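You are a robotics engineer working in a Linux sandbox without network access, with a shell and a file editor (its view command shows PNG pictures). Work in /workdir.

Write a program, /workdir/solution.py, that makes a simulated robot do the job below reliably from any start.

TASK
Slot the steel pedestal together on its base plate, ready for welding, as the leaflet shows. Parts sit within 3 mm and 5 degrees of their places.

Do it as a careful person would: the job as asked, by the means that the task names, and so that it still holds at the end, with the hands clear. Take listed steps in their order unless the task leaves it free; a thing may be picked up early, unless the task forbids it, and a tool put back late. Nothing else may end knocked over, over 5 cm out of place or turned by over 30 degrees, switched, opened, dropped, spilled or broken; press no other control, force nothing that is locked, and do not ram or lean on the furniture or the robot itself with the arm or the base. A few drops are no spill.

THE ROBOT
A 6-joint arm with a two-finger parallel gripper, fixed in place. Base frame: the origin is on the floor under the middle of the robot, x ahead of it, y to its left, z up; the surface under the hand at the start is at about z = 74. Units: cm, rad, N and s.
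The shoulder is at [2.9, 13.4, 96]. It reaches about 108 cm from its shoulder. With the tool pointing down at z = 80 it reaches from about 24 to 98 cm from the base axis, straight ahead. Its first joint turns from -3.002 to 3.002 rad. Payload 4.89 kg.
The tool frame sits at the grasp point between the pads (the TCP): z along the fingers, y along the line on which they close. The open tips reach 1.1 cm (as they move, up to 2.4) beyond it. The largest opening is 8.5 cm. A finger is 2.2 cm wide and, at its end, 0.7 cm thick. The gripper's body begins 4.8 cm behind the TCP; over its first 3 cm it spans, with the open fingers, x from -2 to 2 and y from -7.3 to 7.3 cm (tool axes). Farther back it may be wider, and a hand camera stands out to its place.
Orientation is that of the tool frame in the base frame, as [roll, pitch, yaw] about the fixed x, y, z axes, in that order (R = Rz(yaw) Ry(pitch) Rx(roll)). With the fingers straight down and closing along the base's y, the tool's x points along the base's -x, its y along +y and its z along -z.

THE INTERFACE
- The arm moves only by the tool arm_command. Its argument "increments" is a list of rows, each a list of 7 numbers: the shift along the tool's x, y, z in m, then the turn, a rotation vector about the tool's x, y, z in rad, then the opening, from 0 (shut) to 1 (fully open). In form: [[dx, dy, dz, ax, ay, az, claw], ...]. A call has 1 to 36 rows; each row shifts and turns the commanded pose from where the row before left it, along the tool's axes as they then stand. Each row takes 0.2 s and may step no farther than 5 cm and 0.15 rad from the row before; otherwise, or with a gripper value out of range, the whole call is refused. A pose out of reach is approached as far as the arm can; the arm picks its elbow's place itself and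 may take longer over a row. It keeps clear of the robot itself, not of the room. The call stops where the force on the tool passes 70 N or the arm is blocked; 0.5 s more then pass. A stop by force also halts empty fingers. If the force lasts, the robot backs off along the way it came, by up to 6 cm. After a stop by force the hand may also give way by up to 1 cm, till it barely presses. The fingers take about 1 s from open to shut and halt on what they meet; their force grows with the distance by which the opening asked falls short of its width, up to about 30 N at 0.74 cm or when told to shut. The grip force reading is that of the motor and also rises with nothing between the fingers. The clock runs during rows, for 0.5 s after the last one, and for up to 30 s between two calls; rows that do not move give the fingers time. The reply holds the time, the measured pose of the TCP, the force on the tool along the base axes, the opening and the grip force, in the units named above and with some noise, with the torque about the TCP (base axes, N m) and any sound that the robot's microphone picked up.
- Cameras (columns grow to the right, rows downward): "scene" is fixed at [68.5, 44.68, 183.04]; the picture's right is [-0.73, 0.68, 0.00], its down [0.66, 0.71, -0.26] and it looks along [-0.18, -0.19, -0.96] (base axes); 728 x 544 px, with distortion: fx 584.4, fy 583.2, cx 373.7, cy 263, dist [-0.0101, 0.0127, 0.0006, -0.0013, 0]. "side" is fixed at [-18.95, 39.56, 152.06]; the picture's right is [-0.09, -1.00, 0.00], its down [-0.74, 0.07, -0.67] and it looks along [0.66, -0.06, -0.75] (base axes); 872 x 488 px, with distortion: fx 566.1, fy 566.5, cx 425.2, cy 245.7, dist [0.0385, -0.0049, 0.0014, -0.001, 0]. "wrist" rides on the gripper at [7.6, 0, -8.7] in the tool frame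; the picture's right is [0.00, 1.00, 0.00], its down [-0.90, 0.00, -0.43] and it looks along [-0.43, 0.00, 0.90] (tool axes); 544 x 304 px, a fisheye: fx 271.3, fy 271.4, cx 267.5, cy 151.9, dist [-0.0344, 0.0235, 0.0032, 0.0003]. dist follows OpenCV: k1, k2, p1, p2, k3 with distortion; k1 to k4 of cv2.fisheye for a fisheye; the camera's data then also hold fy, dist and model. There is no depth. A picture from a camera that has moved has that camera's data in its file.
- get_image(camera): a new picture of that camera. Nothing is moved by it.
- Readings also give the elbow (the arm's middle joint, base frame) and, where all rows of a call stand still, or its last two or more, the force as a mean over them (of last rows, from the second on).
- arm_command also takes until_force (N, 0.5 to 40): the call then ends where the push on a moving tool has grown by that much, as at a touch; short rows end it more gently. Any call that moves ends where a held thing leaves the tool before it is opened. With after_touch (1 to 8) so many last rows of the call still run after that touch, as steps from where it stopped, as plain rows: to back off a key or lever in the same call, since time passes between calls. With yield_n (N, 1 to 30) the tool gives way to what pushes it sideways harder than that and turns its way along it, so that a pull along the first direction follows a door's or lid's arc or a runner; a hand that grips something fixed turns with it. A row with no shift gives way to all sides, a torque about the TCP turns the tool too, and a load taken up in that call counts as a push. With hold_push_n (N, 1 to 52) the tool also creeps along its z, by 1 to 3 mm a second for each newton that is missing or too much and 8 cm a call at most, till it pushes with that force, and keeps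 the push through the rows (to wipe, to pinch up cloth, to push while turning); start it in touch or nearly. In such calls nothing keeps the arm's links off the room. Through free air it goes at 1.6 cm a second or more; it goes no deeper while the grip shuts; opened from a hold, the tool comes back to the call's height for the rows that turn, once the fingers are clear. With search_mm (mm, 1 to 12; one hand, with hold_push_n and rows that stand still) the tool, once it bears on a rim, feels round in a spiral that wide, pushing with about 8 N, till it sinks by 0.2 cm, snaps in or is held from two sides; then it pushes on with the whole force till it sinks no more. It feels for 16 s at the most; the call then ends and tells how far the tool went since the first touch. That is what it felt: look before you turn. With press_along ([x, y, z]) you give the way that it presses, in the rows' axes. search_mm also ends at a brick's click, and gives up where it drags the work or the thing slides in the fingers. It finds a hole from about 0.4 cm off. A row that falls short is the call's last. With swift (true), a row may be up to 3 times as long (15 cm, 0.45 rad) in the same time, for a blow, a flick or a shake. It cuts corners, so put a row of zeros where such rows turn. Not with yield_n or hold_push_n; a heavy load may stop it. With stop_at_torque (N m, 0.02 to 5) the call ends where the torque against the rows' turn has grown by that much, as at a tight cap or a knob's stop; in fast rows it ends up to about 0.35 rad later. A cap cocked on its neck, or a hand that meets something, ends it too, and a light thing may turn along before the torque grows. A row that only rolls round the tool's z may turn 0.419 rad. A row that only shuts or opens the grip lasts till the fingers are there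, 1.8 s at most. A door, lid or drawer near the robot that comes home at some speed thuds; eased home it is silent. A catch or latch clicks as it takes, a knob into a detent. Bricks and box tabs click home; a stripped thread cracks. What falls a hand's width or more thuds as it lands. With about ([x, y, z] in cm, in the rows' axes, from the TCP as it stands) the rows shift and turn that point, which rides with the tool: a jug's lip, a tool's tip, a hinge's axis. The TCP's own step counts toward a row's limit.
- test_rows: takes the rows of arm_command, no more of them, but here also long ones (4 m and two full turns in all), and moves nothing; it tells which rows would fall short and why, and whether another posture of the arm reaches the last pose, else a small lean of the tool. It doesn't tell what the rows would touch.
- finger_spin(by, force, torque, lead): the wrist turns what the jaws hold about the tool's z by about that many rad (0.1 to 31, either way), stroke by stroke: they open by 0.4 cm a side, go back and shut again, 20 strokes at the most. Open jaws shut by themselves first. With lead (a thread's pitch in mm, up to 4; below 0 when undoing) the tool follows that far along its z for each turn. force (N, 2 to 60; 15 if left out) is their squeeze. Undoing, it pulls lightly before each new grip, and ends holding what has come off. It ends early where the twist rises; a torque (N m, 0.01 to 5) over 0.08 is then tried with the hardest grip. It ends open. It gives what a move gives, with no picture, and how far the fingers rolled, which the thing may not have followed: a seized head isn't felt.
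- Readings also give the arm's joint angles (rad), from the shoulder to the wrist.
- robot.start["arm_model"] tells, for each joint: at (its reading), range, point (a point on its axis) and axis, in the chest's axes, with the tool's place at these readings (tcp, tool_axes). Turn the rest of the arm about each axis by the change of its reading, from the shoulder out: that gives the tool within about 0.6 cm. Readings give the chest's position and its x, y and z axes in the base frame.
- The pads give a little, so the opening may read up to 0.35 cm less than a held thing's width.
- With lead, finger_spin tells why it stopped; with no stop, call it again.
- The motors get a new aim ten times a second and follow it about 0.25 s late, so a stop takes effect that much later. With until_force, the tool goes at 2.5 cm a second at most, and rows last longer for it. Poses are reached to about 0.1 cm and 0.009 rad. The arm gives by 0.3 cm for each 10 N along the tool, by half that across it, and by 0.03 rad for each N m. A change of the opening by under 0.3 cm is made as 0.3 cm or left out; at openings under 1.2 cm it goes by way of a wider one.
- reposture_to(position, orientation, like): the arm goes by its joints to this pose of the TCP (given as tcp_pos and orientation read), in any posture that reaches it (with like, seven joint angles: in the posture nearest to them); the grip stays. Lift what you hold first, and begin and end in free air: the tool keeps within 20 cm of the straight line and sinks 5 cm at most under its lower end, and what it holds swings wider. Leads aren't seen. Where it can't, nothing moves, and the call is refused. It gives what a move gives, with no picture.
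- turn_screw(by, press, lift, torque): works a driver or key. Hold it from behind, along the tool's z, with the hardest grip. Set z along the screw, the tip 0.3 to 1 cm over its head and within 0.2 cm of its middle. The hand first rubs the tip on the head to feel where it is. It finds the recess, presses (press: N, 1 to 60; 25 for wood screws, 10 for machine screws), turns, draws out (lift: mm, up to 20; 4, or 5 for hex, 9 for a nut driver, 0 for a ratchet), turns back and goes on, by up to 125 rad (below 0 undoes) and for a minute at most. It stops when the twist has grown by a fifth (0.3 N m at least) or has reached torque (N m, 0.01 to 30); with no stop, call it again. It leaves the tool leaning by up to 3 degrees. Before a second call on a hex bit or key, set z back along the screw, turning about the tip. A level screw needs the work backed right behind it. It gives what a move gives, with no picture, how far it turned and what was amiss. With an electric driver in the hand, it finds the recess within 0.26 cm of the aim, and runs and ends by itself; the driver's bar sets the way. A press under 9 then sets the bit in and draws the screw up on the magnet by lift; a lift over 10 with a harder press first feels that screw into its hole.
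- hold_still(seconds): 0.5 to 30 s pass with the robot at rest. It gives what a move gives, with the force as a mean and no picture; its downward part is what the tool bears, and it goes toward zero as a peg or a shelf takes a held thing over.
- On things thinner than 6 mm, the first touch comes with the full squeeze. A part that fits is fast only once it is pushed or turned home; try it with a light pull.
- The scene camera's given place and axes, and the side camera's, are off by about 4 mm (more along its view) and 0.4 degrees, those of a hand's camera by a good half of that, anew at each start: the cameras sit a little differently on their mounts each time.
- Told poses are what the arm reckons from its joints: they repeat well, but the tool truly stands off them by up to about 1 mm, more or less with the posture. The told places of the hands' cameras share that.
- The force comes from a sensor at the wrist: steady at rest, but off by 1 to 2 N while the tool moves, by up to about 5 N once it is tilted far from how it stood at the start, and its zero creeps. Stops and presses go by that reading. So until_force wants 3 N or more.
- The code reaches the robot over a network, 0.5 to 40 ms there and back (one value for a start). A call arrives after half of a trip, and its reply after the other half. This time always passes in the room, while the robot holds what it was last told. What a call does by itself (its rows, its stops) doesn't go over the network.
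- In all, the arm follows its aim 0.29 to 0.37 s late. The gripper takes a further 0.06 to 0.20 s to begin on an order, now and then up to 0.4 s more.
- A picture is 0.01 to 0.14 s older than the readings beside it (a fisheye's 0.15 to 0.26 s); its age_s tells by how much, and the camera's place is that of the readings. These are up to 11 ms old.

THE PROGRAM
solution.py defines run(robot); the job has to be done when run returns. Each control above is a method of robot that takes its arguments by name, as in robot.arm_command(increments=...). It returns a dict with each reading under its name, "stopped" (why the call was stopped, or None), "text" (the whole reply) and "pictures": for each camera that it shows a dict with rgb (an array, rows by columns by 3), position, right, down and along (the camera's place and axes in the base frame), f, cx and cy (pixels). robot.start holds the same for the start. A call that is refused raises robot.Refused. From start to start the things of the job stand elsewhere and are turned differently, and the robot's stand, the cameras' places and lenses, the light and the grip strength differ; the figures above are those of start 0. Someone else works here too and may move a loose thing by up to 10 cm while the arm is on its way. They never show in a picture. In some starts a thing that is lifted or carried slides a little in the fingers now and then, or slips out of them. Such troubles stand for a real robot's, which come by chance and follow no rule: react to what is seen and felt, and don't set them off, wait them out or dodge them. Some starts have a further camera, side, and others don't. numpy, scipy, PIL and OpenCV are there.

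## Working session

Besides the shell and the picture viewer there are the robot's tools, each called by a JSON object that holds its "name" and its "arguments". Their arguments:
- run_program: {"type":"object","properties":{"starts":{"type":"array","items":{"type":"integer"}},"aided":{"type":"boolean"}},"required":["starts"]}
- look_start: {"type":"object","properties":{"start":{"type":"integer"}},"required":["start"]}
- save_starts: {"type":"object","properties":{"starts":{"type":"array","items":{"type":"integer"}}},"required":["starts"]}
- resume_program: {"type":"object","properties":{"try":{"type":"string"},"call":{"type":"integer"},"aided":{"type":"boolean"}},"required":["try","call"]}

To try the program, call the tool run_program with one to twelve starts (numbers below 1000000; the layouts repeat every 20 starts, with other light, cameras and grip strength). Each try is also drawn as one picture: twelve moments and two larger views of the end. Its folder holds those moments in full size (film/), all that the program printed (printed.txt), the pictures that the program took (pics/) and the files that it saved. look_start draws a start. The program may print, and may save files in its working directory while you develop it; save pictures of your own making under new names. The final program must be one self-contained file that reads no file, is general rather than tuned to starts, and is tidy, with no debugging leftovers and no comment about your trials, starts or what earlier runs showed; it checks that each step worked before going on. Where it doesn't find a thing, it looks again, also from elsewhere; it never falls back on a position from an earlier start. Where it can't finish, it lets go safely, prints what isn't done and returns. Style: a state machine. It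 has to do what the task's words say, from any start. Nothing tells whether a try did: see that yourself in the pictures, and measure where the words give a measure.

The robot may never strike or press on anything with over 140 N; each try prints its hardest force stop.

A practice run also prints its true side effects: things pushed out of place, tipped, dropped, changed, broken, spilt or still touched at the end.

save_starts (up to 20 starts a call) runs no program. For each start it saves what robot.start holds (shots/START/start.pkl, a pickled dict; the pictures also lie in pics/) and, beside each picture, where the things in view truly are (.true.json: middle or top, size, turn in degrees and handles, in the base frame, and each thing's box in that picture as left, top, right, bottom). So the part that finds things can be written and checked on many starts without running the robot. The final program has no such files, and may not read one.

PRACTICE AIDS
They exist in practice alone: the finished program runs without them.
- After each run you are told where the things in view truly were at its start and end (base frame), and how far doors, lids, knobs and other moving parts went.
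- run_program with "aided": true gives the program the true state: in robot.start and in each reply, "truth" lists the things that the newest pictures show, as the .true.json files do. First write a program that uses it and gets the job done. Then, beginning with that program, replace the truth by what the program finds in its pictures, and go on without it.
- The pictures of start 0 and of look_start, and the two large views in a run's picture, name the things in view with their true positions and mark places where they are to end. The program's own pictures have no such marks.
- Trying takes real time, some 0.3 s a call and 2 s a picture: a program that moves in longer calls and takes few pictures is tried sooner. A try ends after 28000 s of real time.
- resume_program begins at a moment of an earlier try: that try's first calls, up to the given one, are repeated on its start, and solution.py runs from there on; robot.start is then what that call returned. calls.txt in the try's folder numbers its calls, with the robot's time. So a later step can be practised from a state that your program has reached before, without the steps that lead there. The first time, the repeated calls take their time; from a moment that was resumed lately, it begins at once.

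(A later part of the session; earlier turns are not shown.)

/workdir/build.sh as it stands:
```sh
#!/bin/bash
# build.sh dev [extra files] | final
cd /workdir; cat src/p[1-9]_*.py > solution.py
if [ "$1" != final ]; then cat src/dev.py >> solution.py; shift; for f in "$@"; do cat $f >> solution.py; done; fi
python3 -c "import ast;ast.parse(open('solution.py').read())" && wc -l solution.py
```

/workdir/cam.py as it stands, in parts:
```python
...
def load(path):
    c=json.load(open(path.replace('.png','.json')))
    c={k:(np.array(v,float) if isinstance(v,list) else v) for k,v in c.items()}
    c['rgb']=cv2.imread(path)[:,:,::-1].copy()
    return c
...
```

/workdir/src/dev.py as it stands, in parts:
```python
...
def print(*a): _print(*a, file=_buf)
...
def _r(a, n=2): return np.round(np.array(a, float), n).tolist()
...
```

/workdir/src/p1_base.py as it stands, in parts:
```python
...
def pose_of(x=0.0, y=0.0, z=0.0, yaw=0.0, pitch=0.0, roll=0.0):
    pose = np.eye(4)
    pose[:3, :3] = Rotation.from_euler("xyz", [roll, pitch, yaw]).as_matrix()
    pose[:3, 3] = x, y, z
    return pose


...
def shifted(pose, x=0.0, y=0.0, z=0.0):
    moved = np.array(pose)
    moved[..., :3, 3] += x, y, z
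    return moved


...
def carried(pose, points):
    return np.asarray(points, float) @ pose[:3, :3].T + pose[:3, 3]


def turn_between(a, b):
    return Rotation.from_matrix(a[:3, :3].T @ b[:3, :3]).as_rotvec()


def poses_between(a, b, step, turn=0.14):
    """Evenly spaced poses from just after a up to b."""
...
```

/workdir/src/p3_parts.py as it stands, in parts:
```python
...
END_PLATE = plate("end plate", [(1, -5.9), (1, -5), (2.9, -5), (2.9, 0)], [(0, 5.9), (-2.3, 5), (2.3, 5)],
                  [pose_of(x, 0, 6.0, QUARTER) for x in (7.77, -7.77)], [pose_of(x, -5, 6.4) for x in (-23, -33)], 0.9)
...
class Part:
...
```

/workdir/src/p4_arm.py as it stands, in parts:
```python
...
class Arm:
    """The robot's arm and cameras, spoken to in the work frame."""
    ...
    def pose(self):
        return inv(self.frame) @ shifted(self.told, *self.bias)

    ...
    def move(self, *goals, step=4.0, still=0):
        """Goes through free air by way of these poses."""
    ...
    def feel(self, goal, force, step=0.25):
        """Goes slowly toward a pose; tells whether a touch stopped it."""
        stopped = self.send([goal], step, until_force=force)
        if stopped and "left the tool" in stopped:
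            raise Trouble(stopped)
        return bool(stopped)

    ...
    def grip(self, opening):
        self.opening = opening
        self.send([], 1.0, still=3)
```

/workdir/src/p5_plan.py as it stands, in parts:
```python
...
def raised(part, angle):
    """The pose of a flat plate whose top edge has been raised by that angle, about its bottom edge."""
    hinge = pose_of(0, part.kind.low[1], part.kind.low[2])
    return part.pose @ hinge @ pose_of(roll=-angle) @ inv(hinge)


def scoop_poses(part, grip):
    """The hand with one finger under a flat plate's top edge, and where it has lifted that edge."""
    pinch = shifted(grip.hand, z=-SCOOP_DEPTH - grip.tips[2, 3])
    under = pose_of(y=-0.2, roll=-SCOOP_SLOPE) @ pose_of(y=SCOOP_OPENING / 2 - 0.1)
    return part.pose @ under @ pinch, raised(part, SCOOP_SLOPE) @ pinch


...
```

{"name": "run_program", "arguments": {"starts": [1,2,4,11,12,108], "aided": true}}

```text
start 1: the program ran to its end; ended at 754 s after 432 calls; force stops 0; side effects: none; picture: runs/013_start1/film.png
truly, at the start (base frame, cm): long web middle [31.1, 67.9, 77.7], turned -45.0 degrees; long web middle [27.6, 64.4, 77.7], turned -45.0 degrees; cross rib middle [68.2, 30.8, 76.9], turned -45.0 degrees; cross rib middle [64.7, 27.2, 76.9], turned -45.0 degrees; cross rib middle [61.2, 23.7, 76.9], turned -45.0 degrees; end plate middle [19.1, 62.9, 77.4], turned -45.0 degrees; end plate middle [26.2, 55.9, 77.4], turned -45.0 degrees; slotted top plate middle [59.0, 14.5, 76.6], turned -45.0 degrees; wide bush middle [86.4, 31.6, 75.2], turned -49.0 degrees; wide bush middle [84.5, 24.7, 75.2], turned 63.0 degrees; lifting lug middle [15.2, 57.6, 76.8], turned -45.0 degrees; lifting lug middle [20.8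, 52.0, 76.8], turned -45.0 degrees; corner boss middle [62.8, 37.1, 75.2], turned -129.0 degrees; corner boss middle [56.0, 6.9, 75.2], turned 64.0 degrees; corner boss middle [70.1, 46.6, 75.2], turned -121.0 degrees; corner boss middle [76.3, 5.5, 75.2], turned 17.0 degrees
truly, at the end (base frame, cm): long web middle [44.5, 41.7, 77.3], turned -45.0 degrees; long web middle [47.4, 44.5, 77.3], turned -45.0 degrees; cross rib middle [42.1, 47.0, 77.5], turned 45.0 degrees; cross rib middle [46.0, 43.1, 77.5], turned 45.0 degrees; cross rib middle [49.9, 39.2, 77.5], turned 45.0 degrees; end plate middle [51.5, 37.7, 77.0], turned -135.0 degrees; end plate middle [40.5, 48.6, 77.0], turned -135.0 degrees; slotted top plate middle [46.0, 43.2, 80.2], turned -45.0 degrees; wide bush middle [47.9, 41.2, 80.8], turned -33.0 degrees; wide bush middle [44.0, 45.1, 80.8], turned 90.0 degrees; lifting lug middle [50.9, 38.2, 81.9], turned -135.0 degrees; lifting lug middle [41.0, 48.1, 81.9], turned -135.0 degrees; corner boss middle [35.0, 46.8, 75.3], turned -104.0 degrees; corner boss middle [42.4, 54.1, 75.3], turned 135.0 degrees; corner boss middle [56.9, 39.5, 75.3], turned -136.0 degrees; corner boss middle [49.6, 32.1, 75.3], turned 95.0 degrees
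END real 664 s; calls 432 pics 82 left []

start 2: the program ran to its end; ended at 905 s after 516 calls; force stops 1, the hardest at 86 N; side effects: none; picture: runs/013_start2/film.png
truly, at the start (base frame, cm): long web middle [31.1, 60.8, 77.7], turned -45.0 degrees; long web middle [27.6, 57.3, 77.7], turned -45.0 degrees; cross rib middle [68.2, 23.7, 76.9], turned -45.0 degrees; cross rib middle [64.7, 20.2, 76.9], turned -45.0 degrees; cross rib middle [61.2, 16.6, 76.9], turned -45.0 degrees; end plate middle [19.1, 55.9, 77.4], turned -45.0 degrees; end plate middle [26.2, 48.8, 77.4], turned -45.0 degrees; slotted top plate middle [59.0, 7.4, 76.6], turned -45.0 degrees; wide bush middle [52.0, 49.1, 75.2], turned 174.0 degrees; wide bush middle [82.2, 30.6, 75.2], turned -117.0 degrees; lifting lug middle [15.2, 50.6, 76.8], turned -45.0 degrees; lifting lug middle [20.9, 44.9, 76.8], turned -45.0 degrees; corner boss middle [39.4, 25.8, 75.2], turned -24.0 degrees; corner boss middle [84.3, 11.5, 75.2], turned 65.0 degrees; corner boss middle [53.7, 2.0, 75.2], turned -159.0 degrees; corner boss middle [69.5, 31.7, 75.2], turned -105.0 degrees
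truly, at the end (base frame, cm): long web middle [44.6, 34.7, 77.3], turned -45.0 degrees; long web middle [47.4, 37.5, 77.3], turned -45.0 degrees; cross rib middle [42.1, 40.0, 77.5], turned 45.0 degrees; cross rib middle [46.0, 36.1, 77.5], turned 45.0 degrees; cross rib middle [49.9, 32.2, 77.5], turned 45.0 degrees; end plate middle [26.2, 43.2, 75.6], turned -135.0 degrees; end plate middle [40.5, 41.5, 77.0], turned -135.0 degrees; slotted top plate middle [59.0, 7.4, 76.6], turned -45.0 degrees; wide bush middle [52.0, 49.1, 75.2], turned 174.0 degrees; wide bush middle [82.2, 30.6, 75.2], turned -117.0 degrees; lifting lug middle [15.2, 50.6, 76.8], turned -45.0 degrees; lifting lug middle [20.8, 44.9, 76.8], turned -45.0 degrees; corner boss middle [39.4, 25.8, 75.2], turned -24.0 degrees; corner boss middle [84.3, 11.5, 75.2], turned 65.0 degrees; corner boss middle [53.7, 2.0, 75.2], turned -159.0 degrees; corner boss middle [69.5, 31.7, 75.2], turned -105.0 degrees
trouble: stopped in row 12: the held thing left the tool; the commanded pose is now the measured one
trouble: stopped in row 4: the held thing left the tool; the commanded pose is now the measured one
trouble: the grip missed
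trouble: the grip missed
trouble: the grip missed
trouble: the grip missed
trouble: the grip missed
trouble: the grip missed
not done: a end plate is not in its place
not done: a top plate is not in its place
not done: a wide bush is not in its place
not done: a wide bush is not in its place
not done: a lifting lug is not in its place
not done: a lifting lug is not in its place
not done: a corner boss is not in its place
not done: a corner boss is not in its place
not done: a corner boss is not in its place
not done: a corner boss is not in its place
END real 698 s; calls 516 pics 128 left ['end plate', 'top plate', 'wide bush', 'wide bush', 'lifting lug', 'lifting lug', 'corner

start 4: the program ran to its end; ended at 885 s after 517 calls; force stops 0; side effects: none; picture: runs/013_start4/film.png
truly, at the start (base frame, cm): long web middle [31.1, 75.0, 77.7], turned -45.0 degrees; long web middle [27.6, 71.4, 77.7], turned -45.0 degrees; cross rib middle [68.2, 37.8, 76.9], turned -45.0 degrees; cross rib middle [64.7, 34.3, 76.9], turned -45.0 degrees; cross rib middle [61.2, 30.8, 76.9], turned -45.0 degrees; end plate middle [19.1, 70.0, 77.4], turned -45.0 degrees; end plate middle [26.2, 62.9, 77.4], turned -45.0 degrees; slotted top plate middle [59.0, 21.6, 76.6], turned -45.0 degrees; wide bush middle [56.1, 11.5, 75.2], turned 18.0 degrees; wide bush middle [41.8, 30.4, 75.2], turned -35.0 degrees; lifting lug middle [15.2, 64.7, 76.8], turned -45.0 degrees; lifting lug middle [20.9, 59.0, 76.8], turned -45.0 degrees; corner boss middle [70.2, 6.8, 75.2], turned 51.0 degrees; corner boss middle [88.1, 39.3, 75.2], turned -145.0 degrees; corner boss middle [45.9, 26.5, 75.2], turned -1.0 degrees; corner boss middle [43.7, 37.4, 75.2],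 turned 92.0 degrees
truly, at the end (base frame, cm): long web middle [44.6, 48.8, 77.3], turned -45.0 degrees; long web middle [47.4, 51.7, 77.3], turned -45.0 degrees; cross rib middle [42.1, 54.1, 77.5], turned 45.0 degrees; cross rib middle [46.0, 50.3, 77.5], turned 45.0 degrees; cross rib middle [49.9, 46.4, 77.5], turned 45.0 degrees; end plate middle [51.5, 44.7, 77.0], turned -135.0 degrees; end plate middle [40.5, 55.7, 77.0], turned -135.0 degrees; slotted top plate middle [46.0, 50.3, 80.2], turned -45.0 degrees; wide bush middle [47.9, 48.3, 80.8], turned 60.0 degrees; wide bush middle [44.0, 52.2, 80.8], turned -15.0 degrees; lifting lug middle [50.9, 45.3, 81.9], turned -135.0 degrees; lifting lug middle [41.0, 55.2, 81.9], turned -135.0 degrees; corner boss middle [42.3, 61.1, 75.3], turned 131.0 degrees; corner boss middle [49.5, 39.2, 75.3], turned -97.0 degrees; corner boss middle [35.0, 53.8, 75.3], turned 0.0 degrees; corner boss middle [56.9, 46.6, 75.3], turned -114.0 degrees
trouble: stopped in row 6: the held thing left the tool; the commanded pose is now the measured one
trouble: stopped in row 20: the held thing left the tool; the commanded pose is now the measured one
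END real 786 s; calls 517 pics 110 left []

start 11: the program ran to its end; ended at 1129 s after 648 calls; force stops 0; side effects: none; picture: runs/013_start11/film.png
truly, at the start (base frame, cm): long web middle [34.6, 64.4, 77.7], turned -45.0 degrees; long web middle [31.1, 60.8, 77.7], turned -45.0 degrees; cross rib middle [71.8, 27.2, 76.9], turned -45.0 degrees; cross rib middle [68.2, 23.7, 76.9], turned -45.0 degrees; cross rib middle [64.7, 20.2, 76.9], turned -45.0 degrees; end plate middle [22.6, 59.4, 77.4], turned -45.0 degrees; end plate middle [29.7, 52.3, 77.4], turned -45.0 degrees; slotted top plate middle [62.6, 11.0, 76.6], turned -45.0 degrees; wide bush middle [51.1, 22.2, 75.2], turned -156.0 degrees; wide bush middle [58.9, 3.3, 75.2], turned -115.0 degrees; lifting lug middle [18.7, 54.1, 76.8], turned -45.0 degrees; lifting lug middle [24.4, 48.4, 76.8], turned -45.0 degrees; corner boss middle [83.9, 8.0, 75.2], turned -53.0 degrees; corner boss middle [91.3, 16.5, 75.2], turned 132.0 degrees; corner boss middle [44.5, 28.6, 75.2], turned -124.0 degrees; corner boss middle [63.7, 31.6, 75.2], turned 110.0 degrees
truly, at the end (base frame, cm): long web middle [48.1, 38.2, 77.3], turned -45.0 degrees; long web middle [50.9, 41.0, 77.3], turned -45.0 degrees; cross rib middle [45.6, 43.5, 77.5], turned 45.0 degrees; cross rib middle [49.5, 39.6, 77.5], turned 45.0 degrees; cross rib middle [53.4, 35.7, 77.5], turned 45.0 degrees; end plate middle [55.0, 34.1, 77.0], turned -135.0 degrees; end plate middle [44.0, 45.1, 77.0], turned -135.0 degrees; slotted top plate middle [49.5, 39.6, 80.2], turned -45.0 degrees; wide bush middle [47.6, 41.5, 80.8], turned -134.0 degrees; wide bush middle [51.5, 37.6, 80.8], turned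 -75.0 degrees; lifting lug middle [54.5, 34.6, 81.9], turned -135.0 degrees; lifting lug middle [44.6, 44.6, 81.9], turned -135.0 degrees; corner boss middle [53.1, 28.6, 75.3], turned 27.0 degrees; corner boss middle [38.5, 43.2, 75.3], turned 97.0 degrees; corner boss middle [60.4, 36.1, 75.3], turned -124.0 degrees; corner boss middle [45.9, 50.6, 75.3], turned 88.0 degrees
trouble: stopped in row 6: the held thing left the tool; the commanded pose is now the measured one
trouble: stopped in row 16: the held thing left the tool; the commanded pose is now the measured one
trouble: stopped in row 23: the held thing left the tool; the commanded pose is now the measured one
END real 954 s; calls 648 pics 152 left []

start 12: the program ran to its end; ended at 974 s after 608 calls; force stops 0; side effects: none; picture: runs/013_start12/film.png
truly, at the start (base frame, cm): long web middle [27.6, 64.3, 77.7], turned -45.0 degrees; long web middle [24.0, 60.8, 77.7], turned -45.0 degrees; cross rib middle [64.7, 27.2, 76.9], turned -45.0 degrees; cross rib middle [61.2, 23.7, 76.9], turned -45.0 degrees; cross rib middle [57.6, 20.2, 76.9], turned -45.0 degrees; end plate middle [15.6, 59.4, 77.4], turned -45.0 degrees; end plate middle [22.6, 52.3, 77.4], turned -45.0 degrees; slotted top plate middle [55.5, 11.0, 76.6], turned -45.0 degrees; wide bush middle [46.3, 9.8, 75.2], turned 89.0 degrees; wide bush middle [38.7, 26.7, 75.2], turned -48.0 degrees; lifting lug middle [11.7, 54.1, 76.8], turned -45.0 degrees; lifting lug middle [17.3, 48.4, 76.8], turned -45.0 degrees; corner boss middle [72.4, 30.6, 75.2], turned 7.0 degrees; corner boss middle [78.4, 26.6, 75.2], turned 49.0 degrees; corner boss middle [56.6, 41.6, 75.2], turned 156.0 degrees;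 corner boss middle [54.1, 1.6, 75.2], turned 30.0 degrees
truly, at the end (base frame, cm): long web middle [41.2, 38.0, 77.3], turned -45.0 degrees; long web middle [44.1, 40.8, 77.3], turned -45.0 degrees; cross rib middle [38.8, 43.3, 77.5], turned 45.0 degrees; cross rib middle [42.7, 39.4, 77.5], turned 45.0 degrees; cross rib middle [46.6, 35.5, 77.5], turned 45.0 degrees; end plate middle [37.2, 44.9, 77.0], turned -135.0 degrees; end plate middle [48.1, 33.9, 77.0], turned -135.0 degrees; slotted top plate middle [42.6, 39.4, 80.2], turned -45.0 degrees; wide bush middle [40.7, 41.4, 80.8], turned 126.0 degrees; wide bush middle [44.6, 37.5, 80.8], turned -38.0 degrees; lifting lug middle [47.6, 34.5, 81.9], turned -135.0 degrees; lifting lug middle [37.7, 44.4, 81.9], turned -135.0 degrees; corner boss middle [31.7, 43.0, 75.3], turned 7.0 degrees; corner boss middle [39.0, 50.4, 75.3], turned 112.0 degrees; corner boss middle [53.6, 35.8, 75.3], turned 148.0 degrees; corner boss middle [46.2, 28.4, 75.3], turned 112.0 degrees
END real 891 s; calls 608 pics 90 left []

start 108: the program ran to its end; ended at 773 s after 457 calls; force stops 0; side effects: none; picture: runs/013_start108/film.png
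truly, at the start (base frame, cm): long web middle [27.6, 71.4, 77.7], turned -45.0 degrees; long web middle [24.0, 67.9, 77.7], turned -45.0 degrees; cross rib middle [64.7, 34.3, 76.9], turned -45.0 degrees; cross rib middle [61.2, 30.8, 76.9], turned -45.0 degrees; cross rib middle [57.6, 27.2, 76.9], turned -45.0 degrees; end plate middle [15.6, 66.5, 77.4], turned -45.0 degrees; end plate middle [22.6, 59.4, 77.4], turned -45.0 degrees; slotted top plate middle [55.5, 18.0, 76.6], turned -45.0 degrees; wide bush middle [84.9, 16.8, 75.2], turned 91.0 degrees; wide bush middle [68.7, 37.0, 75.2], turned -24.0 degrees; lifting lug middle [11.7, 61.2, 76.8], turned -45.0 degrees; lifting lug middle [17.3, 55.5, 76.8], turned -45.0 degrees; corner boss middle [63.6, 47.0, 75.2], turned 98.0 degrees; corner boss middle [42.6, 21.9, 75.2], turned 92.0 degrees; corner boss middle [67.0, 8.2, 75.2], turned -118.0 degrees; corner boss middle [77.8, 31.0, 75.2], turned -131.0 degrees
truly, at the end (base frame, cm): long web middle [41.0, 45.3, 77.3], turned -45.0 degrees; long web middle [43.8, 48.1, 77.3], turned -45.0 degrees; cross rib middle [38.6, 50.6, 77.5], turned 45.0 degrees; cross rib middle [42.4, 46.7, 77.5], turned 45.0 degrees; cross rib middle [46.3, 42.8, 77.5], turned 45.0 degrees; end plate middle [47.9, 41.2, 77.0], turned -135.0 degrees; end plate middle [36.9, 52.2, 77.0], turned -135.0 degrees; slotted top plate middle [42.4, 46.7, 80.2], turned -45.0 degrees; wide bush middle [44.3, 44.8, 80.8], turned 119.0 degrees; wide bush middle [40.5, 48.7, 80.8], turned -3.0 degrees; lifting lug middle [47.4, 41.8, 81.9], turned -135.0 degrees; lifting lug middle [37.5, 51.6, 81.9], turned -135.0 degrees; corner boss middle [31.5, 50.3, 75.3], turned 127.0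 degrees; corner boss middle [46.0, 35.7, 75.3], turned 141.0 degrees; corner boss middle [53.4, 43.1, 75.3], turned -98.0 degrees; corner boss middle [38.8, 57.6, 75.3], turned -65.0 degrees
trouble: stopped in row 10: the held thing left the tool; the commanded pose is now the measured one
END real 710 s; calls 457 pics 99 left []
```

```bash
cd /workdir && n=$(grep -n -m1 "^trouble" runs/013_start2/full.txt | cut -d: -f1); tail -n +$((n-8)) runs/013_start2/full.txt | grep -v "pic wrist" | cut -c1-330 | head -120
```

```text
     plan ('end plate [-33.0, -5.0, 3.45] ypr [0.0, 0.0, 0.0]', ('', 'pick', '[-33.0, -5.0, 5.6] lean 0 twist -72', 'w', 0.4, 'tips', [0.0, 0.0, -3.2], 'to', 'end plate [7.77, 0.0, 3.05] ypr [-90.0, 0.0, 0.0]', '[7.8, -0.0, 5.2] lean 0 twist -25'))
== approach end plate call 222 t=399.7 w=1.27
     fit_edges ([0.042, 0.004, 0.0, -0.001, 0.0, -0.0], 1.0)
== grasp end plate call 224 t=404.5 w=1.88
   [229] t=411.6 5 at [-33.03, -5.02, 5.62] F [0.5, 0.5, 0.3] M [-0.07, 0.06, 0.0] w 1.88 | None
== carry end plate call 231 t=415.1 w=0.4
   [232] t=418.2  at [-2.96, -10.24, 9.62] F [-0.1, 0.1, 0.1] M [-0.02, -0.01, -0.01] w 0.0 | r 12: the held thing left the tool
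trouble: stopped in row 12: the held thing left the tool; the commanded pose is now the measured one
== recover end plate call 232 t=418.2 w=0.0
== examine  call 234 t=421.6 w=1.0 lead 1.00 [-3.0, -10.2, 0.7]
     find ('end plate', [-3.0, -10.2, 0.7], None, None)
== examine  call 240 t=430.4 w=8.47 lead 1.00 [-33.0, -5.0, 0.7]
     find ('end plate', [-33.0, -5.0, 0.7], None, None)
== scan  call 246 t=440.9 w=8.47 lead 0.62 [2.0, -13.0, 0.7]
     sightings ('end plate', [(0.63, [-10.0, -8.0], 1.6), (0.51, [10.0, -8.0], 0.0), (0.51, [10.0, -3.0], 0.0), (0.48, [10.0, -5.0], 0.0), (0.46, [15.0, -14.0], 0.0)])
== examine  call 248 t=446.2 w=8.47 lead 0.63 [-10.0, -7.9, 0.7]
     find ('end plate', [-10.0, -7.9, 0.7], 'end plate [-10.21, -7.74, 1.01] ypr [131.7, -10.1, 82.1]', 'TRUE-exp [-0.05, 0.03, -0.03] at [-10.25, -7.71, 0.99] yaw -93.0 tilt 81')
     plan ('end plate [-10.21, -7.74, 1.01] ypr [131.7, -10.1, 82.1]', ('', 'pick', '[-9.6, -7.6, 2.8] lean 13 twist 39', 'w', np.float64(5.8), 'tips', [0.0, -0.18, -2.2], 'to', 'end plate [40.05, -3.0, 1.6] ypr [90.0, 0.0, 90.0]', '[40.8, -3.0, 3.3] lean 0 twist 38'))
== approach end plate call 256 t=454.5 w=8.47
     fit_edges ([-0.032, -0.003, -0.0, -0.0, -0.0, 0.0], 1.0)
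== grasp end plate call 258 t=461.1 w=6.79
   [264] t=471.3 5 at [-9.67, -7.55, 2.44] F [-0.5, -0.1, 1.8] M [-0.12, -0.02, -0.02] w 6.79 | r 14: F
== carry end plate call 267 t=475.7 w=5.8
   [268] t=477.3  at [-7.77, -11.99, 6.88] F [-0.5, 0.8, 0.3] M [-0.15, -0.06, -0.06] w 1.08 | r 4: the held thing left the tool
trouble: stopped in row 4: the held thing left the tool; the commanded pose is now the measured one
== recover end plate call 268 t=477.3 w=1.08
== examine  call 270 t=480.6 w=1.96 lead 1.00 [-7.8, -12.0, 0.7]
     find ('end plate', [-7.8, -12.0, 0.7], 'end plate [-10.92, -8.16, 0.92] ypr [133.8, -8.9, 82.2]', 'TRUE-exp [-0.04, 0.02, -0.04] at [-10.96, -8.14, 0.89] yaw -91.0 tilt 82')
     plan ('end plate [-10.92, -8.16, 0.92] ypr [133.8, -8.9, 82.2]', ('', 'pick', '[-12.1, -6.6, 3.2] lean 12 twist -49', 'w', 5, 'tips', [2.3, -0.18, -2.5], 'to', 'end plate [-18.95, -9.07, 1.6] ypr [90.0, 0.0, 90.0]', '[-18.5, -6.8, 3.5] lean 0 twist 3'))
== approach end plate call 278 t=487.8 w=8.52
     fit_edges ([-0.003, 0.013, -0.0, 0.003, -0.0, 0.0], 1.0)
== grasp end plate call 280 t=491.8 w=6.0
   [284] t=499.6 5 at [-12.13, -6.5, 2.78] F [-0.3, 0.1, 0.3] M [-0.03, -0.02, 0.0] w 6.0 | None
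== carry end plate call 287 t=503.8 w=4.99
== set_down end plate call 288 t=507.0 w=4.99
   [289] t=512.2 4 at [-18.5, -6.7, 3.47] F [0.0, -0.2, 0.1] M [0.06, 0.0, 0.0] w 4.99 | r 24: F
== release end plate call 289 t=512.2 w=4.99
   [290] t=514.0  at [-18.5, -6.7, 3.48] F [0.2, -0.3, -0.1] M [0.05, 0.02, 0.0] w 5.92 | None
   [291] t=515.5  at [-18.48, -6.79, 7.46] F [-0.2, 0.0, -0.3] M [0.01, -0.03, -0.02] w 5.92 | None
== examine  call 291 t=515.5 w=5.92 lead 1.00 [-19.0, -9.1, 0.7]
     find ('end plate', [-19.0, -9.1, 0.7], 'end plate [-18.88, -9.04, 1.6] ypr [88.9, -0.0, 90.0]', 'TRUE-exp [0.0, 0.05, -0.01] at [-18.88, -8.98, 1.59] yaw -136.0 tilt 90')
     plan ('end plate [-18.88, -9.04, 1.6] ypr [88.9, -0.0, 90.0]', ('scoop', 'pick', '[-16.7, -9.1, 1.6] lean 90 twist -90', 'w', 0.4, 'tips', [0.0, 0.0, -3.2], 'to', 'end plate [7.77, -0.0, 3.05] ypr [90.0, 0.0, 0.0]', '[7.8, -0.0, 5.2] lean 0 twist -25'))
== approach end plate call 299 t=524.1 w=8.52
     fit_edges ([0.06, -0.055, -0.0, -0.002, 0.0, -0.0], 1.0)
== scoop end plate call 301 t=529.6 w=2.4
   [302] t=530.8  at [-12.21, -9.2, 5.96] F [-1.4, -1.7, 2.4] M [0.05, -0.27, -0.34] w 2.4 | None
   [303] t=534.5 5 at [-15.65, -9.12, 3.07] F [-1.1, -1.6, 2.3] M [0.06, -0.22, -0.3] w 2.4 | None
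   [304] t=537.8  at [-16.36, -9.08, 6.15] F [-0.9, -1.6, 1.4] M [0.13, -0.13, -0.29] w 2.4 | None
   [305] t=539.6  at [-16.35, -9.08, 6.15] F [-1.0, -1.7, 1.7] M [0.13, -0.15, -0.31] w 0.0 | None
trouble: the grip missed
== recover end plate call 305 t=539.6 w=0.0
== examine  call 307 t=543.0 w=1.0 lead 1.00 [-16.3, -9.1, 0.7]
     find ('end plate', [-16.3, -9.1, 0.7], 'end plate [-20.07, -9.02, 1.6] ypr [88.6, -0.0, 90.0]', 'TRUE-exp [-0.01, 0.11, -0.01] at [-20.08, -8.91, 1.59] yaw -136.0 tilt 90')
     plan ('end plate [-20.07, -9.02, 1.6] ypr [88.6, -0.0, 90.0]', ('', 'pick', '[-20.1, -9.0, 3.3] lean 0 twist 6', 'w', 5.9, 'tips', [0.0, -0.18, -2.95], 'to', 'end plate [-18.95, -9.07, 1.6] ypr [90.0, 0.0, 90.0]', '[-19.0, -9.1, 3.3] lean 0 twist 4'))
== approach end plate call 315 t=552.0 w=8.47
     fit_edges ([-0.037, -0.017, -0.0, 0.0, -0.0, -0.0], 1.0)
== grasp end plate call 317 t=557.2 w=6.88
   [321] t=565.1 5 at [-20.0, -9.03, 3.03] F [-0.3, -0.5, 1.6] M [0.0, -0.07, 0.02] w 6.88 | r 14: F
== carry end plate call 324 t=569.3 w=5.88
== set_down end plate call 325 t=571.0 w=5.88
   [326] t=576.3 4 at [-19.01, -9.11, 3.33] F [0.0, 0.1, 0.2] M [0.01, 0.01, 0.0] w 5.88 | r 24: F
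== release end plate call 326 t=576.3 w=5.88
   [327] t=577.9  at [-19.01, -9.11, 3.33] F [-0.2, 0.0, 0.3] M [-0.01, -0.03, -0.01] w 6.79 | None
   [328] t=579.6  at [-19.0, -9.11, 7.36] F [-0.4, 0.1, -0.6] M [-0.01, -0.06, -0.01] w 6.79 | None
== examine  call 328 t=579.6 w=6.79 lead 1.00 [-19.0, -9.1, 0.7]
     find ('end plate', [-19.0, -9.1, 0.7], 'end plate [-19.0, -9.13, 1.6] ypr [90.2, -0.0, 90.0]', 'TRUE-exp [-0.03, 0.14, -0.01] at [-19.02, -8.98, 1.59] yaw -135.0 tilt 90')
     plan ('end plate [-19.0, -9.13, 1.6] ypr [90.2, -0.0, 90.0]', ('scoop', 'pick', '[-16.9, -9.1, 1.6] lean 90 twist -90', 'w', 0.4, 'tips', [0.0, 0.0, -3.2], 'to', 'end plate [7.77, -0.0, 3.05] ypr [90.0, 0.0, 0.0]', '[7.8, -0.0, 5.2] lean 0 twist -25'))
== approach end plate call 336 t=588.0 w=8.47
     fit_edges ([0.038, -0.009, 0.0, -0.001, 0.0, 0.0], 1.0)
== scoop end plate call 338 t=593.5 w=2.44
   [339] t=597.5 5 at [-15.73, -9.06, 3.1] F [-1.6, -1.5, 1.9] M [0.1, -0.25, -0.34] w 2.44 | None
   [340] t=600.9  at [-16.44, -9.12, 6.21] F [-1.4, -1.6, 1.3] M [0.14, -0.17, -0.33] w 2.44 | None
   [341] t=602.6  at [-16.44, -9.13, 6.21] F [-1.4, -1.7, 1.2] M [0.14, -0.17, -0.34] w 0.0 | None
trouble: the grip missed
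== recover end plate call 341 t=602.6 w=0.0
== examine  call 343 t=606.1 w=1.0 lead 1.00 [-16.4, -9.1, 0.7]
     find ('end plate', [-16.4, -9.1, 0.7], 'end plate [-20.24, -9.16, 1.6] ypr [89.7, -0.0, 90.0]', 'TRUE-exp [0.01, 0.11, -0.01] at [-20.22, -9.05, 1.59] yaw -135.0 tilt 90')
     plan ('end plate [-20.24, -9.16, 1.6] ypr [89.7, -0.0, 90.0]', ('', 'pick', '[-20.2, -9.2, 3.3] lean 0 twist 5', 'w', 5.9, 'tips', [0.0, -0.18, -2.95], 'to', 'end plate [-18.95, -9.07, 1.6] ypr [90.0, 0.0, 90.0]', '[-19.0, -9.1, 3.3] lean 0 twist 4'))
== approach end plate call 351 t=615.3 w=8.52
     fit_edges ([-0.037, 0.064, -0.0, -0.002, 0.0, -0.0], 1.0)
== grasp end plate call 353 t=620.1 w=6.91
   [356] t=626.8 5 at [-20.28, -9.19, 2.99] F [-1.1, -1.1, 4.7] M [0.11, 0.12, 0.03] w 6.96 | None
== carry end plate call 359 t=631.0 w=5.88
== set_down end plate call 360 t=632.8 w=5.88
   [361] t=638.1 4 at [-18.94, -9.11, 3.33] F [-0.4, -0.4, 0.1] M [0.1, -0.07, 0.01] w 5.88 | r 24: F
== release end plate call 361 t=638.1 w=5.88
   [362] t=639.9  at [-18.94, -9.11, 3.33] F [-0.4, -0.4, 0.1] M [0.06, -0.07, 0.0] w 6.79 | None
   [363] t=641.4  at [-18.94, -9.16, 7.32] F [-0.3, 0.1, 0.1] M [-0.01, -0.04, -0.01] w 6.79 | None
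== examine  call 363 t=641.4 w=6.79 lead 1.00 [-19.0, -9.1, 0.7]
     find ('end plate', [-19.0, -9.1, 0.7], 'end plate [-18.91, -9.05, 1.6] ypr [90.1, -0.0, 90.0]', 'TRUE-exp [-0.04, 0.14, -0.01] at [-18.95, -8.91, 1.59] yaw -135.0 tilt 90')
     plan ('end plate [-18.91, -9.05, 1.6] ypr [90.1, -0.0, 90.0]', ('scoop', 'pick', '[-16.8, -9.0, 1.6] lean 90 twist -90', 'w', 0.4, 'tips', [0.0, 0.0, -3.2], 'to', 'end plate [7.77, -0.0, 3.05] ypr [90.0, 0.0, 0.0]', '[7.8, -0.0, 5.2] lean 0 twist -25'))
== approach end plate call 371 t=649.8 w=8.47
     fit_edges ([0.026, -0.023, -0.0, -0.001, 0.0, -0.0], 1.0)
== scoop end plate call 373 t=655.4 w=2.44
   [374] t=656.6  at [-12.25, -9.07, 5.99] F [-1.0, -1.7, 1.8] M [0.12, -0.18, -0.29] w 2.44 | None
   [375] t=657.7  at [-12.08, -9.05, 5.99] F [-1.4, -1.2, 1.8] M [0.07, -0.21, -0.29] w 2.44 | None
   [376] t=658.9  at [-12.24, -9.06, 6.0] F [-1.3, -1.2, 1.5] M [0.09, -0.19, -0.28] w 2.44 | None
   [377] t=662.8 5 at [-15.71, -9.02, 3.12] F [-1.3, -1.5, 1.9] M [0.07, -0.22, -0.31] w 2.44 | None
   [378] t=666.1  at [-16.48, -9.02, 6.23] F [-1.6, -1.7, 1.7] M [0.12, -0.23, -0.38] w 2.44 | None
   [379] t=667.9  at [-16.48, -9.02, 6.23] F [-1.5, -1.8, 1.9] M [0.12, -0.23, -0.37] w 0.0 | None
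trouble: the grip missed
== recover end plate call 379 t=667.9 w=0.0
== examine  call 381 t=670.9 w=1.0 lead 1.00 [-16.5, -9.0, 0.7]
     find ('end plate', [-16.5, -9.0, 0.7], 'end plate [-20.24, -9.04, 1.6] ypr [90.4, -0.0, 90.0]', 'TRUE-exp [-0.06, 0.06, -0.01] at [-20.29, -8.98, 1.59] yaw -135.0 tilt 90')
     plan ('end plate [-20.24, -9.04, 1.6] ypr [90.4, -0.0, 90.0]', ('', 'pick', '[-20.2, -9.0, 3.3] lean 0 twist 5', 'w', 5.9, 'tips', [0.0, -0.18, -2.95], 'to', 'end plate [-18.95, -9.07, 1.6] ypr [90.0, 0.0, 90.0]', '[-19.0, -9.1, 3.3] lean 0 twist 4'))
== approach end plate call 389 t=680.1 w=8.52
     fit_edges ([-0.023, -0.024, -0.0, -0.003, 0.0, 0.0], 1.0)
== grasp end plate call 391 t=685.1 w=6.91
   [394] t=692.0 5 at [-20.26, -9.03, 2.99] F [0.2, -0.5, 1.1] M [0.02, -0.02, -0.01] w 6.91 | r 14: F
== carry end plate call 397 t=696.2 w=5.88
== set_down end plate call 398 t=697.9 w=5.88
   [399] t=703.2 4 at [-19.0, -9.06, 3.3] F [-0.2, -0.3, -0.2] M [0.06, -0.02, 0.01] w 5.88 | r 24: F
== release end plate call 399 t=703.2 w=5.88
   [400] t=704.7  at [-19.0, -9.06, 3.3] F [-0.2, -0.3, -0.2] M [0.04, -0.05, 0.0] w 6.79 | None
   [401] t=706.3  at [-18.93, -9.04, 7.32] F [-0.6, 0.0, -0.6] M [-0.01, -0.09, -0.02] w 6.79 | None
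== examine  call 401 t=706.3 w=6.79 lead 1.00 [-19.0, -9.1, 0.7]
     find ('end plate', [-19.0, -9.1, 0.7], 'end plate [-18.97, -9.08, 1.6] ypr [89.7, -0.0, 90.0]', 'TRUE-exp [-0.05, 0.1, -0.01] at [-19.02, -8.98, 1.59] yaw -135.0 tilt 90')
     plan ('end plate [-18.97, -9.08, 1.6] ypr [89.7, -0.0, 90.0]', ('scoop', 'pick', '[-16.8, -9.1, 1.6] lean 90 twist -90', 'w', 0.4, 'tips', [0.0, 0.0, -3.2], 'to', 'end plate [7.77, -0.0, 3.05] ypr [90.0, 0.0, 0.0]', '[7.8, -0.0, 5.2] lean 0 twist -25'))
== approach end plate call 409 t=714.7 w=8.47
     fit_edges ([0.024, -0.021, 0.0, 0.001, 0.0, 0.0], 1.0)
```

View /workdir/runs/013_start2/film.png

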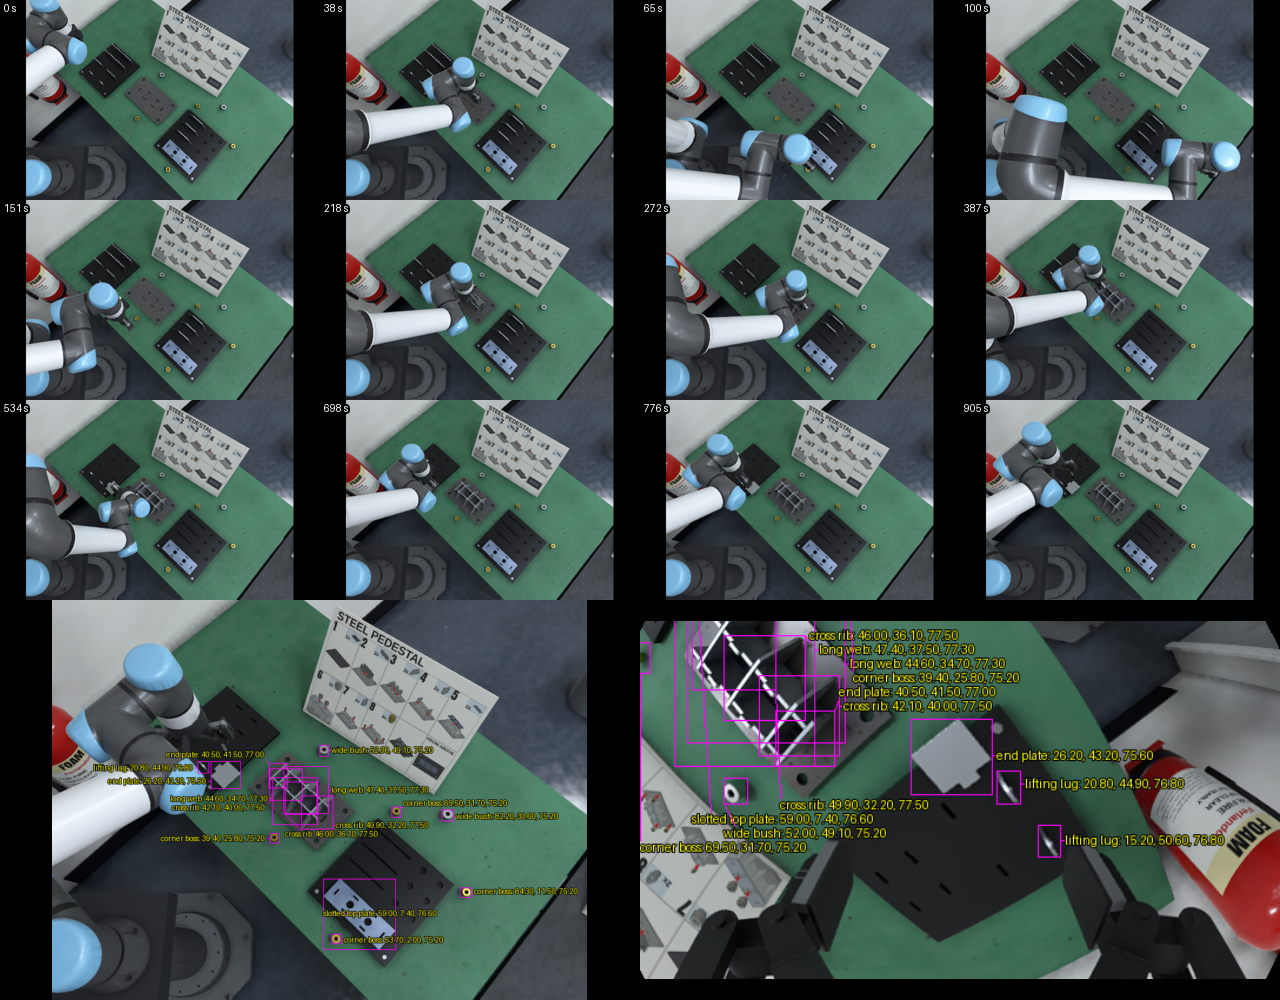

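```bash
cd /workdir && grep -n "find_bias" runs/013_start2/full.txt; grep -n "passed\|over 70\|force on the tool" runs/013_start2/full.txt | head; grep -n "F \[" runs/013_start2/full.txt | awk -F'F \\[' '{split($2,a,/[],]/); if (a[1]*a[1]+a[2]*a[2]+a[3]*a[3]>100) print}' | cut -c1-250; grep -n "stop\|86" runs/013_start2/calls.txt | head; tail -12 runs/013_start2/full.txt | cut -c1-200; cat runs/013_start2/printed.txt | tail -3
python3 - <<'E'
import pickle,numpy as np
L=pickle.load(open('/workdir/runs/013_start2/log.pkl','rb')); e=next(e for e in L if e['n']==301); print(e['truth'][0]); 
open('/workdir/x_frame.py','w').write(f"_F=np.array({e['frame'].tolist()}); _M=np.array({e['mount'].tolist()}); _P=np.array({e['part'].tolist()})\n")
E
```

```text
18:     find_bias [-0.027, -0.058, 0.0]
460:   [504] t=882.2  at [-20.4, -8.9, 3.28] F [0.0, -2.8, 4.7] M [0.15, 0.06, 0.06] w 5.88 | r 2: the force on the tool passed its limit at 86 N (the readings are from after the stop)
86:86 156.7 s arm_command
102:102 186.3 s arm_command
162:162 286.2 s arm_command
186:186 336.8 s arm_command
211:211 386.7 s arm_command
286:286 502.3 s arm_command
386:386 680.1 s arm_command
392:392 686.3 s arm_command
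486:486 854.8 s arm_command
489:489 861.9 s arm_command
== finish  call 515 t=902.4 w=8.52
not done: a end plate is not in its place
not done: a top plate is not in its place
not done: a wide bush is not in its place
not done: a wide bush is not in its place
not done: a lifting lug is not in its place
not done: a lifting lug is not in its place
not done: a corner boss is not in its place
not done: a corner boss is not in its place
not done: a corner boss is not in its place
not done: a corner boss is not in its place
END real 698 s; calls 516 pics 128 left ['end plate', 'top plate', 'wide bush', 'wide bush', 'lifting lug', 'lifting lug', 'corner boss', 'corner boss', 'corner boss', 'corner boss']
not done: a corner boss is not in its place
not done: a corner boss is not in its place
END real 698 s; calls 516 pics 128 left ['end plate', 'top plate', 'wide bush', 'wide bush', 'lifting lug', 'lifting lug', 'corner
{'name': 'long web', 'centre': [44.6, 34.7, 77.3], 'size': [15.0, 0.4, 6.4], 'yaw': -45.0, 'tilt': 0, 'foot_top_z': [74.1, 80.5]}
```

```bash
cd /workdir && sed -n 452,464p runs/013_start2/full.txt | cut -c1-250
cat > x_scoop.py <<'E'

def run(robot):
    A = Arm(robot); A.frame = _F; A.bias[:2] = -0.027, -0.058; A.aim = A.pose; A.opening = 2.4
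    part = Part(END_PLATE, _P); grip = END_PLATE.grips[0]
    opts = [scoop_poses(part, replace(grip, tips=t @ grip.tips)) for t in END_PLATE.turns]
    under, lifted = min(opts, key=lambda o: norm(turn_between(o[0], A.pose)))
    def rep(tag):
        o = robot.get_image(camera="wrist")
        t = min((t for t in o["truth"] if "end" in t["name"]), key=lambda t: carried(inv(_F), t["centre"])[0])
        _print(tag, "tcp", _r(A.pose[:3, 3]), "w", A.width, "plate", _r(carried(inv(_F), t["centre"])), t["tilt"], "F", A.reading["contact_force"])
    rep("start")
    for z in (-1.5, -0.7, 0):
        A.move(under @ pose_of(z=z), step=0.3, still=1); rep(f"in {z}")
    for p in poses_between(under, lifted, 0.45):
        A.move(p, step=0.25, still=1); rep("up")
E
./build.sh dev x_frame.py x_scoop.py
```

```text
   [494] pic wrist tcp [-14.63, -10.53, 14.71] 
     find ('end plate', [-16.4, -9.0, 0.7], 'end plate [-20.29, -9.07, 1.6] ypr [90.6, -0.0, 90.0]', 'TRUE-exp [-0.01, 0.09, -0.01] at [-20.29, -8.98, 1.59] yaw -135.0 tilt 90')
     plan ('end plate [-20.29, -9.07, 1.6] ypr [90.6, -0.0, 90.0]', ('', 'pick', '[-20.3, -9.1, 3.3] lean 0 twist 5', 'w', 5.9, 'tips', [0.0, -0.18, -2.95], 'to', 'end plate [-18.95, -9.07, 1.6] ypr [90.0, 0.0, 90.0]', '[-19.0, -9.1, 3.3] lean 0 twis
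== approach end plate call 496 t=867.1 w=8.47
   [498] pic wrist tcp [-20.28, -9.11, 7.81] TRUE-exp [-0.01, 0.09, -0.01] at [-20.29, -8.98, 1.59] yaw -135.0 tilt 90
     fit_edges ([-0.034, -0.018, -0.0, -0.004, 0.0, -0.0], 1.0)
== grasp end plate call 498 t=872.2 w=6.88
   [502] t=879.9 5 at [-20.29, -9.04, 3.02] F [0.0, -0.7, 1.6] M [0.04, -0.05, 0.0] w 6.88 | r 14: F
   [504] t=882.2  at [-20.4, -8.9, 3.28] F [0.0, -2.8, 4.7] M [0.15, 0.06, 0.06] w 5.88 | r 2: the force on the tool passed its limit at 86 N (the readings are from after the stop)
== carry end plate call 505 t=883.7 w=5.88
== set_down end plate call 506 t=885.5 w=5.88
   [507] t=890.9 4 at [-18.99, -8.87, 3.31] F [-0.2, -0.6, 0.3] M [0.09, -0.02, 0.0] w 5.88 | r 24: F
== release end plate call 507 t=890.9 w=5.88
1484 solution.py
```

{"name": "resume_program", "arguments": {"try": "013_start2", "call": 301, "aided": true}}

```text
start 2: the program ran to its end; ended at 547 s after 23 calls; force stops 0; side effects: none; picture: runs/014_start2/film.png
truly, at the start (base frame, cm): long web middle [31.1, 60.8, 77.7], turned -45.0 degrees; long web middle [27.6, 57.3, 77.7], turned -45.0 degrees; cross rib middle [68.2, 23.7, 76.9], turned -45.0 degrees; cross rib middle [64.7, 20.2, 76.9], turned -45.0 degrees; cross rib middle [61.2, 16.6, 76.9], turned -45.0 degrees; end plate middle [19.1, 55.9, 77.4], turned -45.0 degrees; end plate middle [26.2, 48.8, 77.4], turned -45.0 degrees; slotted top plate middle [59.0, 7.4, 76.6], turned -45.0 degrees; wide bush middle [52.0, 49.1, 75.2], turned 174.0 degrees; wide bush middle [82.2, 30.6, 75.2], turned -117.0 degrees; lifting lug middle [15.2, 50.6, 76.8], turned -45.0 degrees; lifting lug middle [20.9, 44.9, 76.8], turned -45.0 degrees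; corner boss middle [39.4, 25.8, 75.2], turned -24.0 degrees; corner boss middle [84.3, 11.5, 75.2], turned 65.0 degrees; corner boss middle [53.7, 2.0, 75.2], turned -159.0 degrees; corner boss middle [69.5, 31.7, 75.2], turned -105.0 degrees
truly, at the end (base frame, cm): long web middle [44.6, 34.7, 77.3], turned -45.0 degrees; long web middle [47.4, 37.5, 77.3], turned -45.0 degrees; cross rib middle [42.1, 40.0, 77.5], turned 45.0 degrees; cross rib middle [46.0, 36.1, 77.5], turned 45.0 degrees; cross rib middle [49.9, 32.2, 77.5], turned 45.0 degrees; end plate middle [25.5, 43.8, 75.6], turned -136.0 degrees; end plate middle [40.5, 41.5, 77.0], turned -135.0 degrees; slotted top plate middle [59.0, 7.4, 76.6], turned -45.0 degrees; wide bush middle [52.0, 49.1, 75.2], turned 174.0 degrees; wide bush middle [82.2, 30.6, 75.2], turned -117.0 degrees; lifting lug middle [15.2, 50.6, 76.8], turned -45.0 degrees; lifting lug middle [20.9, 44.9, 76.8], turned -45.0 degrees; corner boss middle [39.4, 25.8, 75.2], turned -24.0 degrees; corner boss middle [84.3, 11.5, 75.2], turned 65.0 degrees; corner boss middle [53.7, 2.0, 75.2], turned -159.0 degrees; corner boss middle [69.5, 31.7, 75.2], turned -105.0 degrees
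start tcp [-12.19, -9.24, 6.03] w 2.4 plate [-18.88, -8.98, 1.59] 90 F [-1.1, -1.5, 2.1]
in -1.5 tcp [-14.49, -9.06, 4.06] w 2.4 plate [-18.88, -8.98, 1.59] 90 F [-1.4, -1.7, 2.2]
in -0.7 tcp [-15.04, -9.06, 3.57] w 2.4 plate [-18.88, -8.98, 1.59] 90 F [-0.8, -1.6, 2.2]
in 0 tcp [-15.59, -9.02, 3.09] w 2.4 plate [-18.88, -8.98, 1.59] 90 F [-0.8, -2.0, 2.1]
up tcp [-15.67, -9.11, 3.45] w 2.4 plate [-19.16, -8.98, 1.59] 90 F [-0.9, -1.3, 1.9]
up tcp [-15.82, -9.05, 3.87] w 2.4 plate [-19.66, -8.91, 1.69] 88 F [-1.2, -2.0, 1.3]
up tcp [-15.9, -9.13, 4.24] w 2.4 plate [-19.73, -8.98, 1.89] 85 F [-1.0, -1.6, 1.0]
up tcp [-15.97, -9.05, 4.65] w 2.4 plate [-19.8, -8.91, 1.99] 81 F [-1.0, -1.5, 1.1]
up tcp [-16.14, -9.05, 5.02] w 2.4 plate [-19.94, -8.91, 1.59] 90 F [-1.1, -1.3, 1.3]
up tcp [-16.15, -9.09, 5.44] w 2.4 plate [-19.94, -8.91, 1.59] 90 F [-0.5, -1.9, 1.2]
up tcp [-16.26, -9.07, 5.82] w 2.4 plate [-19.94, -8.91, 1.59] 90 F [-1.0, -1.8, 1.6]
up tcp [-16.4, -9.07, 6.23] w 2.4 plate [-19.94, -8.91, 1.59] 90 F [-1.7, -1.6, 1.8]
```

```bash
cd /workdir && cat > x_scoop.py <<'E'

SL = np.radians(40); W0 = 1.9; DEP = 1.1
def run(robot):
    A = Arm(robot); A.frame = _F; A.bias[:2] = -0.027, -0.058; A.aim = A.pose; A.opening = W0
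    part = Part(END_PLATE, _P); grip = END_PLATE.grips[0]
    opts = []
    for t in END_PLATE.turns:
        g = replace(grip, tips=t @ grip.tips)
        pinch = shifted(g.hand, z=-DEP - g.tips[2, 3])
        opts.append((part.pose @ pose_of(y=-0.2, roll=-SL) @ pose_of(y=W0 / 2 - 0.12) @ pinch, raised(part, SL) @ pinch))
    under, lifted = min(opts, key=lambda o: norm(turn_between(o[0], A.pose)))
    def rep(tag):
        o = robot.get_image(camera="wrist")
        t = min((t for t in o["truth"] if "end" in t["name"]), key=lambda t: carried(inv(_F), t["centre"])[0])
        _print(tag, "tcp", _r(A.pose[:3, 3]), "w", A.width, "plate", _r(carried(inv(_F), t["centre"])), t["tilt"], "F", A.reading["contact_force"], A.reading["grip_force"])
    A.move(under @ pose_of(z=-2), step=0.5, still=2); rep("start")
    A.feel(under, 5, step=0.3); rep("in")
    A.grip(0); rep("shut")
    for p in poses_between(A.aim, lifted, 0.7):
        A.move(p, step=0.25, still=1); rep("up")
E
./build.sh dev x_frame.py x_scoop.py
```

```text
1489 solution.py
```

{"name": "resume_program", "arguments": {"try": "013_start2", "call": 301, "aided": true}}

```text
start 2: the program ran to its end; ended at 544 s after 16 calls; force stops 0; side effects: ped end is still touched; picture: runs/015_start2/film.png
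truly, at the start (base frame, cm): long web middle [31.1, 60.8, 77.7], turned -45.0 degrees; long web middle [27.6, 57.3, 77.7], turned -45.0 degrees; cross rib middle [68.2, 23.7, 76.9], turned -45.0 degrees; cross rib middle [64.7, 20.2, 76.9], turned -45.0 degrees; cross rib middle [61.2, 16.6, 76.9], turned -45.0 degrees; end plate middle [19.1, 55.9, 77.4], turned -45.0 degrees; end plate middle [26.2, 48.8, 77.4], turned -45.0 degrees; slotted top plate middle [59.0, 7.4, 76.6], turned -45.0 degrees; wide bush middle [52.0, 49.1, 75.2], turned 174.0 degrees; wide bush middle [82.2, 30.6, 75.2], turned -117.0 degrees; lifting lug middle [15.2, 50.6, 76.8], turned -45.0 degrees; lifting lug middle [20.9, 44.9, 76.8], turned -45.0 degrees; corner boss middle [39.4, 25.8, 75.2], turned -24.0 degrees; corner boss middle [84.3, 11.5, 75.2], turned 65.0 degrees; corner boss middle [53.7, 2.0, 75.2], turned -159.0 degrees; corner boss middle [69.5, 31.7, 75.2], turned -105.0 degrees
truly, at the end (base frame, cm): long web middle [44.6, 34.7, 77.3], turned -45.0 degrees; long web middle [47.4, 37.5, 77.3], turned -45.0 degrees; cross rib middle [42.1, 40.0, 77.5], turned 45.0 degrees; cross rib middle [46.0, 36.1, 77.5], turned 45.0 degrees; cross rib middle [49.9, 32.2, 77.5], turned 45.0 degrees; end plate middle [25.6, 43.7, 77.3], turned -136.0 degrees; end plate middle [40.5, 41.5, 77.0], turned -135.0 degrees; slotted top plate middle [59.0, 7.4, 76.6], turned -45.0 degrees; wide bush middle [52.0, 49.1, 75.2], turned 174.0 degrees; wide bush middle [82.2, 30.6, 75.2], turned -117.0 degrees; lifting lug middle [15.2, 50.6, 76.8], turned -45.0 degrees; lifting lug middle [20.9, 44.9, 76.8], turned -45.0 degrees; corner boss middle [39.4, 25.8, 75.2], turned -24.0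 degrees; corner boss middle [84.3, 11.5, 75.2], turned 65.0 degrees; corner boss middle [53.7, 2.0, 75.2], turned -159.0 degrees; corner boss middle [69.5, 31.7, 75.2], turned -105.0 degrees
start tcp [-13.98, -9.1, 4.1] w 1.92 plate [-18.88, -8.98, 1.59] 90 F [-1.2, -1.3, 2.2] 0.0
in tcp [-15.44, -9.12, 2.79] w 1.92 plate [-18.88, -8.98, 1.59] 90 F [-0.4, -1.3, 2.2] 0.1
shut tcp [-15.4, -9.11, 3.05] w 1.12 plate [-19.02, -8.98, 1.79] 86 F [-1.6, -3.3, 10.5] 38.9
up tcp [-15.6, -9.04, 3.72] w 0.92 plate [-19.23, -8.91, 2.09] 79 F [0.2, -4.2, 10.0] 38.4
up tcp [-15.75, -9.05, 4.18] w 0.79 plate [-19.38, -8.91, 2.39] 73 F [0.0, -3.2, 8.6] 38.4
up tcp [-16.05, -9.05, 4.88] w 0.65 plate [-19.59, -8.84, 2.79] 65 F [0.3, -2.9, 8.7] 38.0
up tcp [-16.34, -9.05, 5.49] w 0.53 plate [-19.73, -8.84, 3.09] 58 F [-1.9, -0.4, 7.2] 36.3
up tcp [-16.55, -9.09, 5.97] w 0.4 plate [-19.8, -8.91, 3.29] 51 F [-1.8, -1.0, 3.3] 34.8
```

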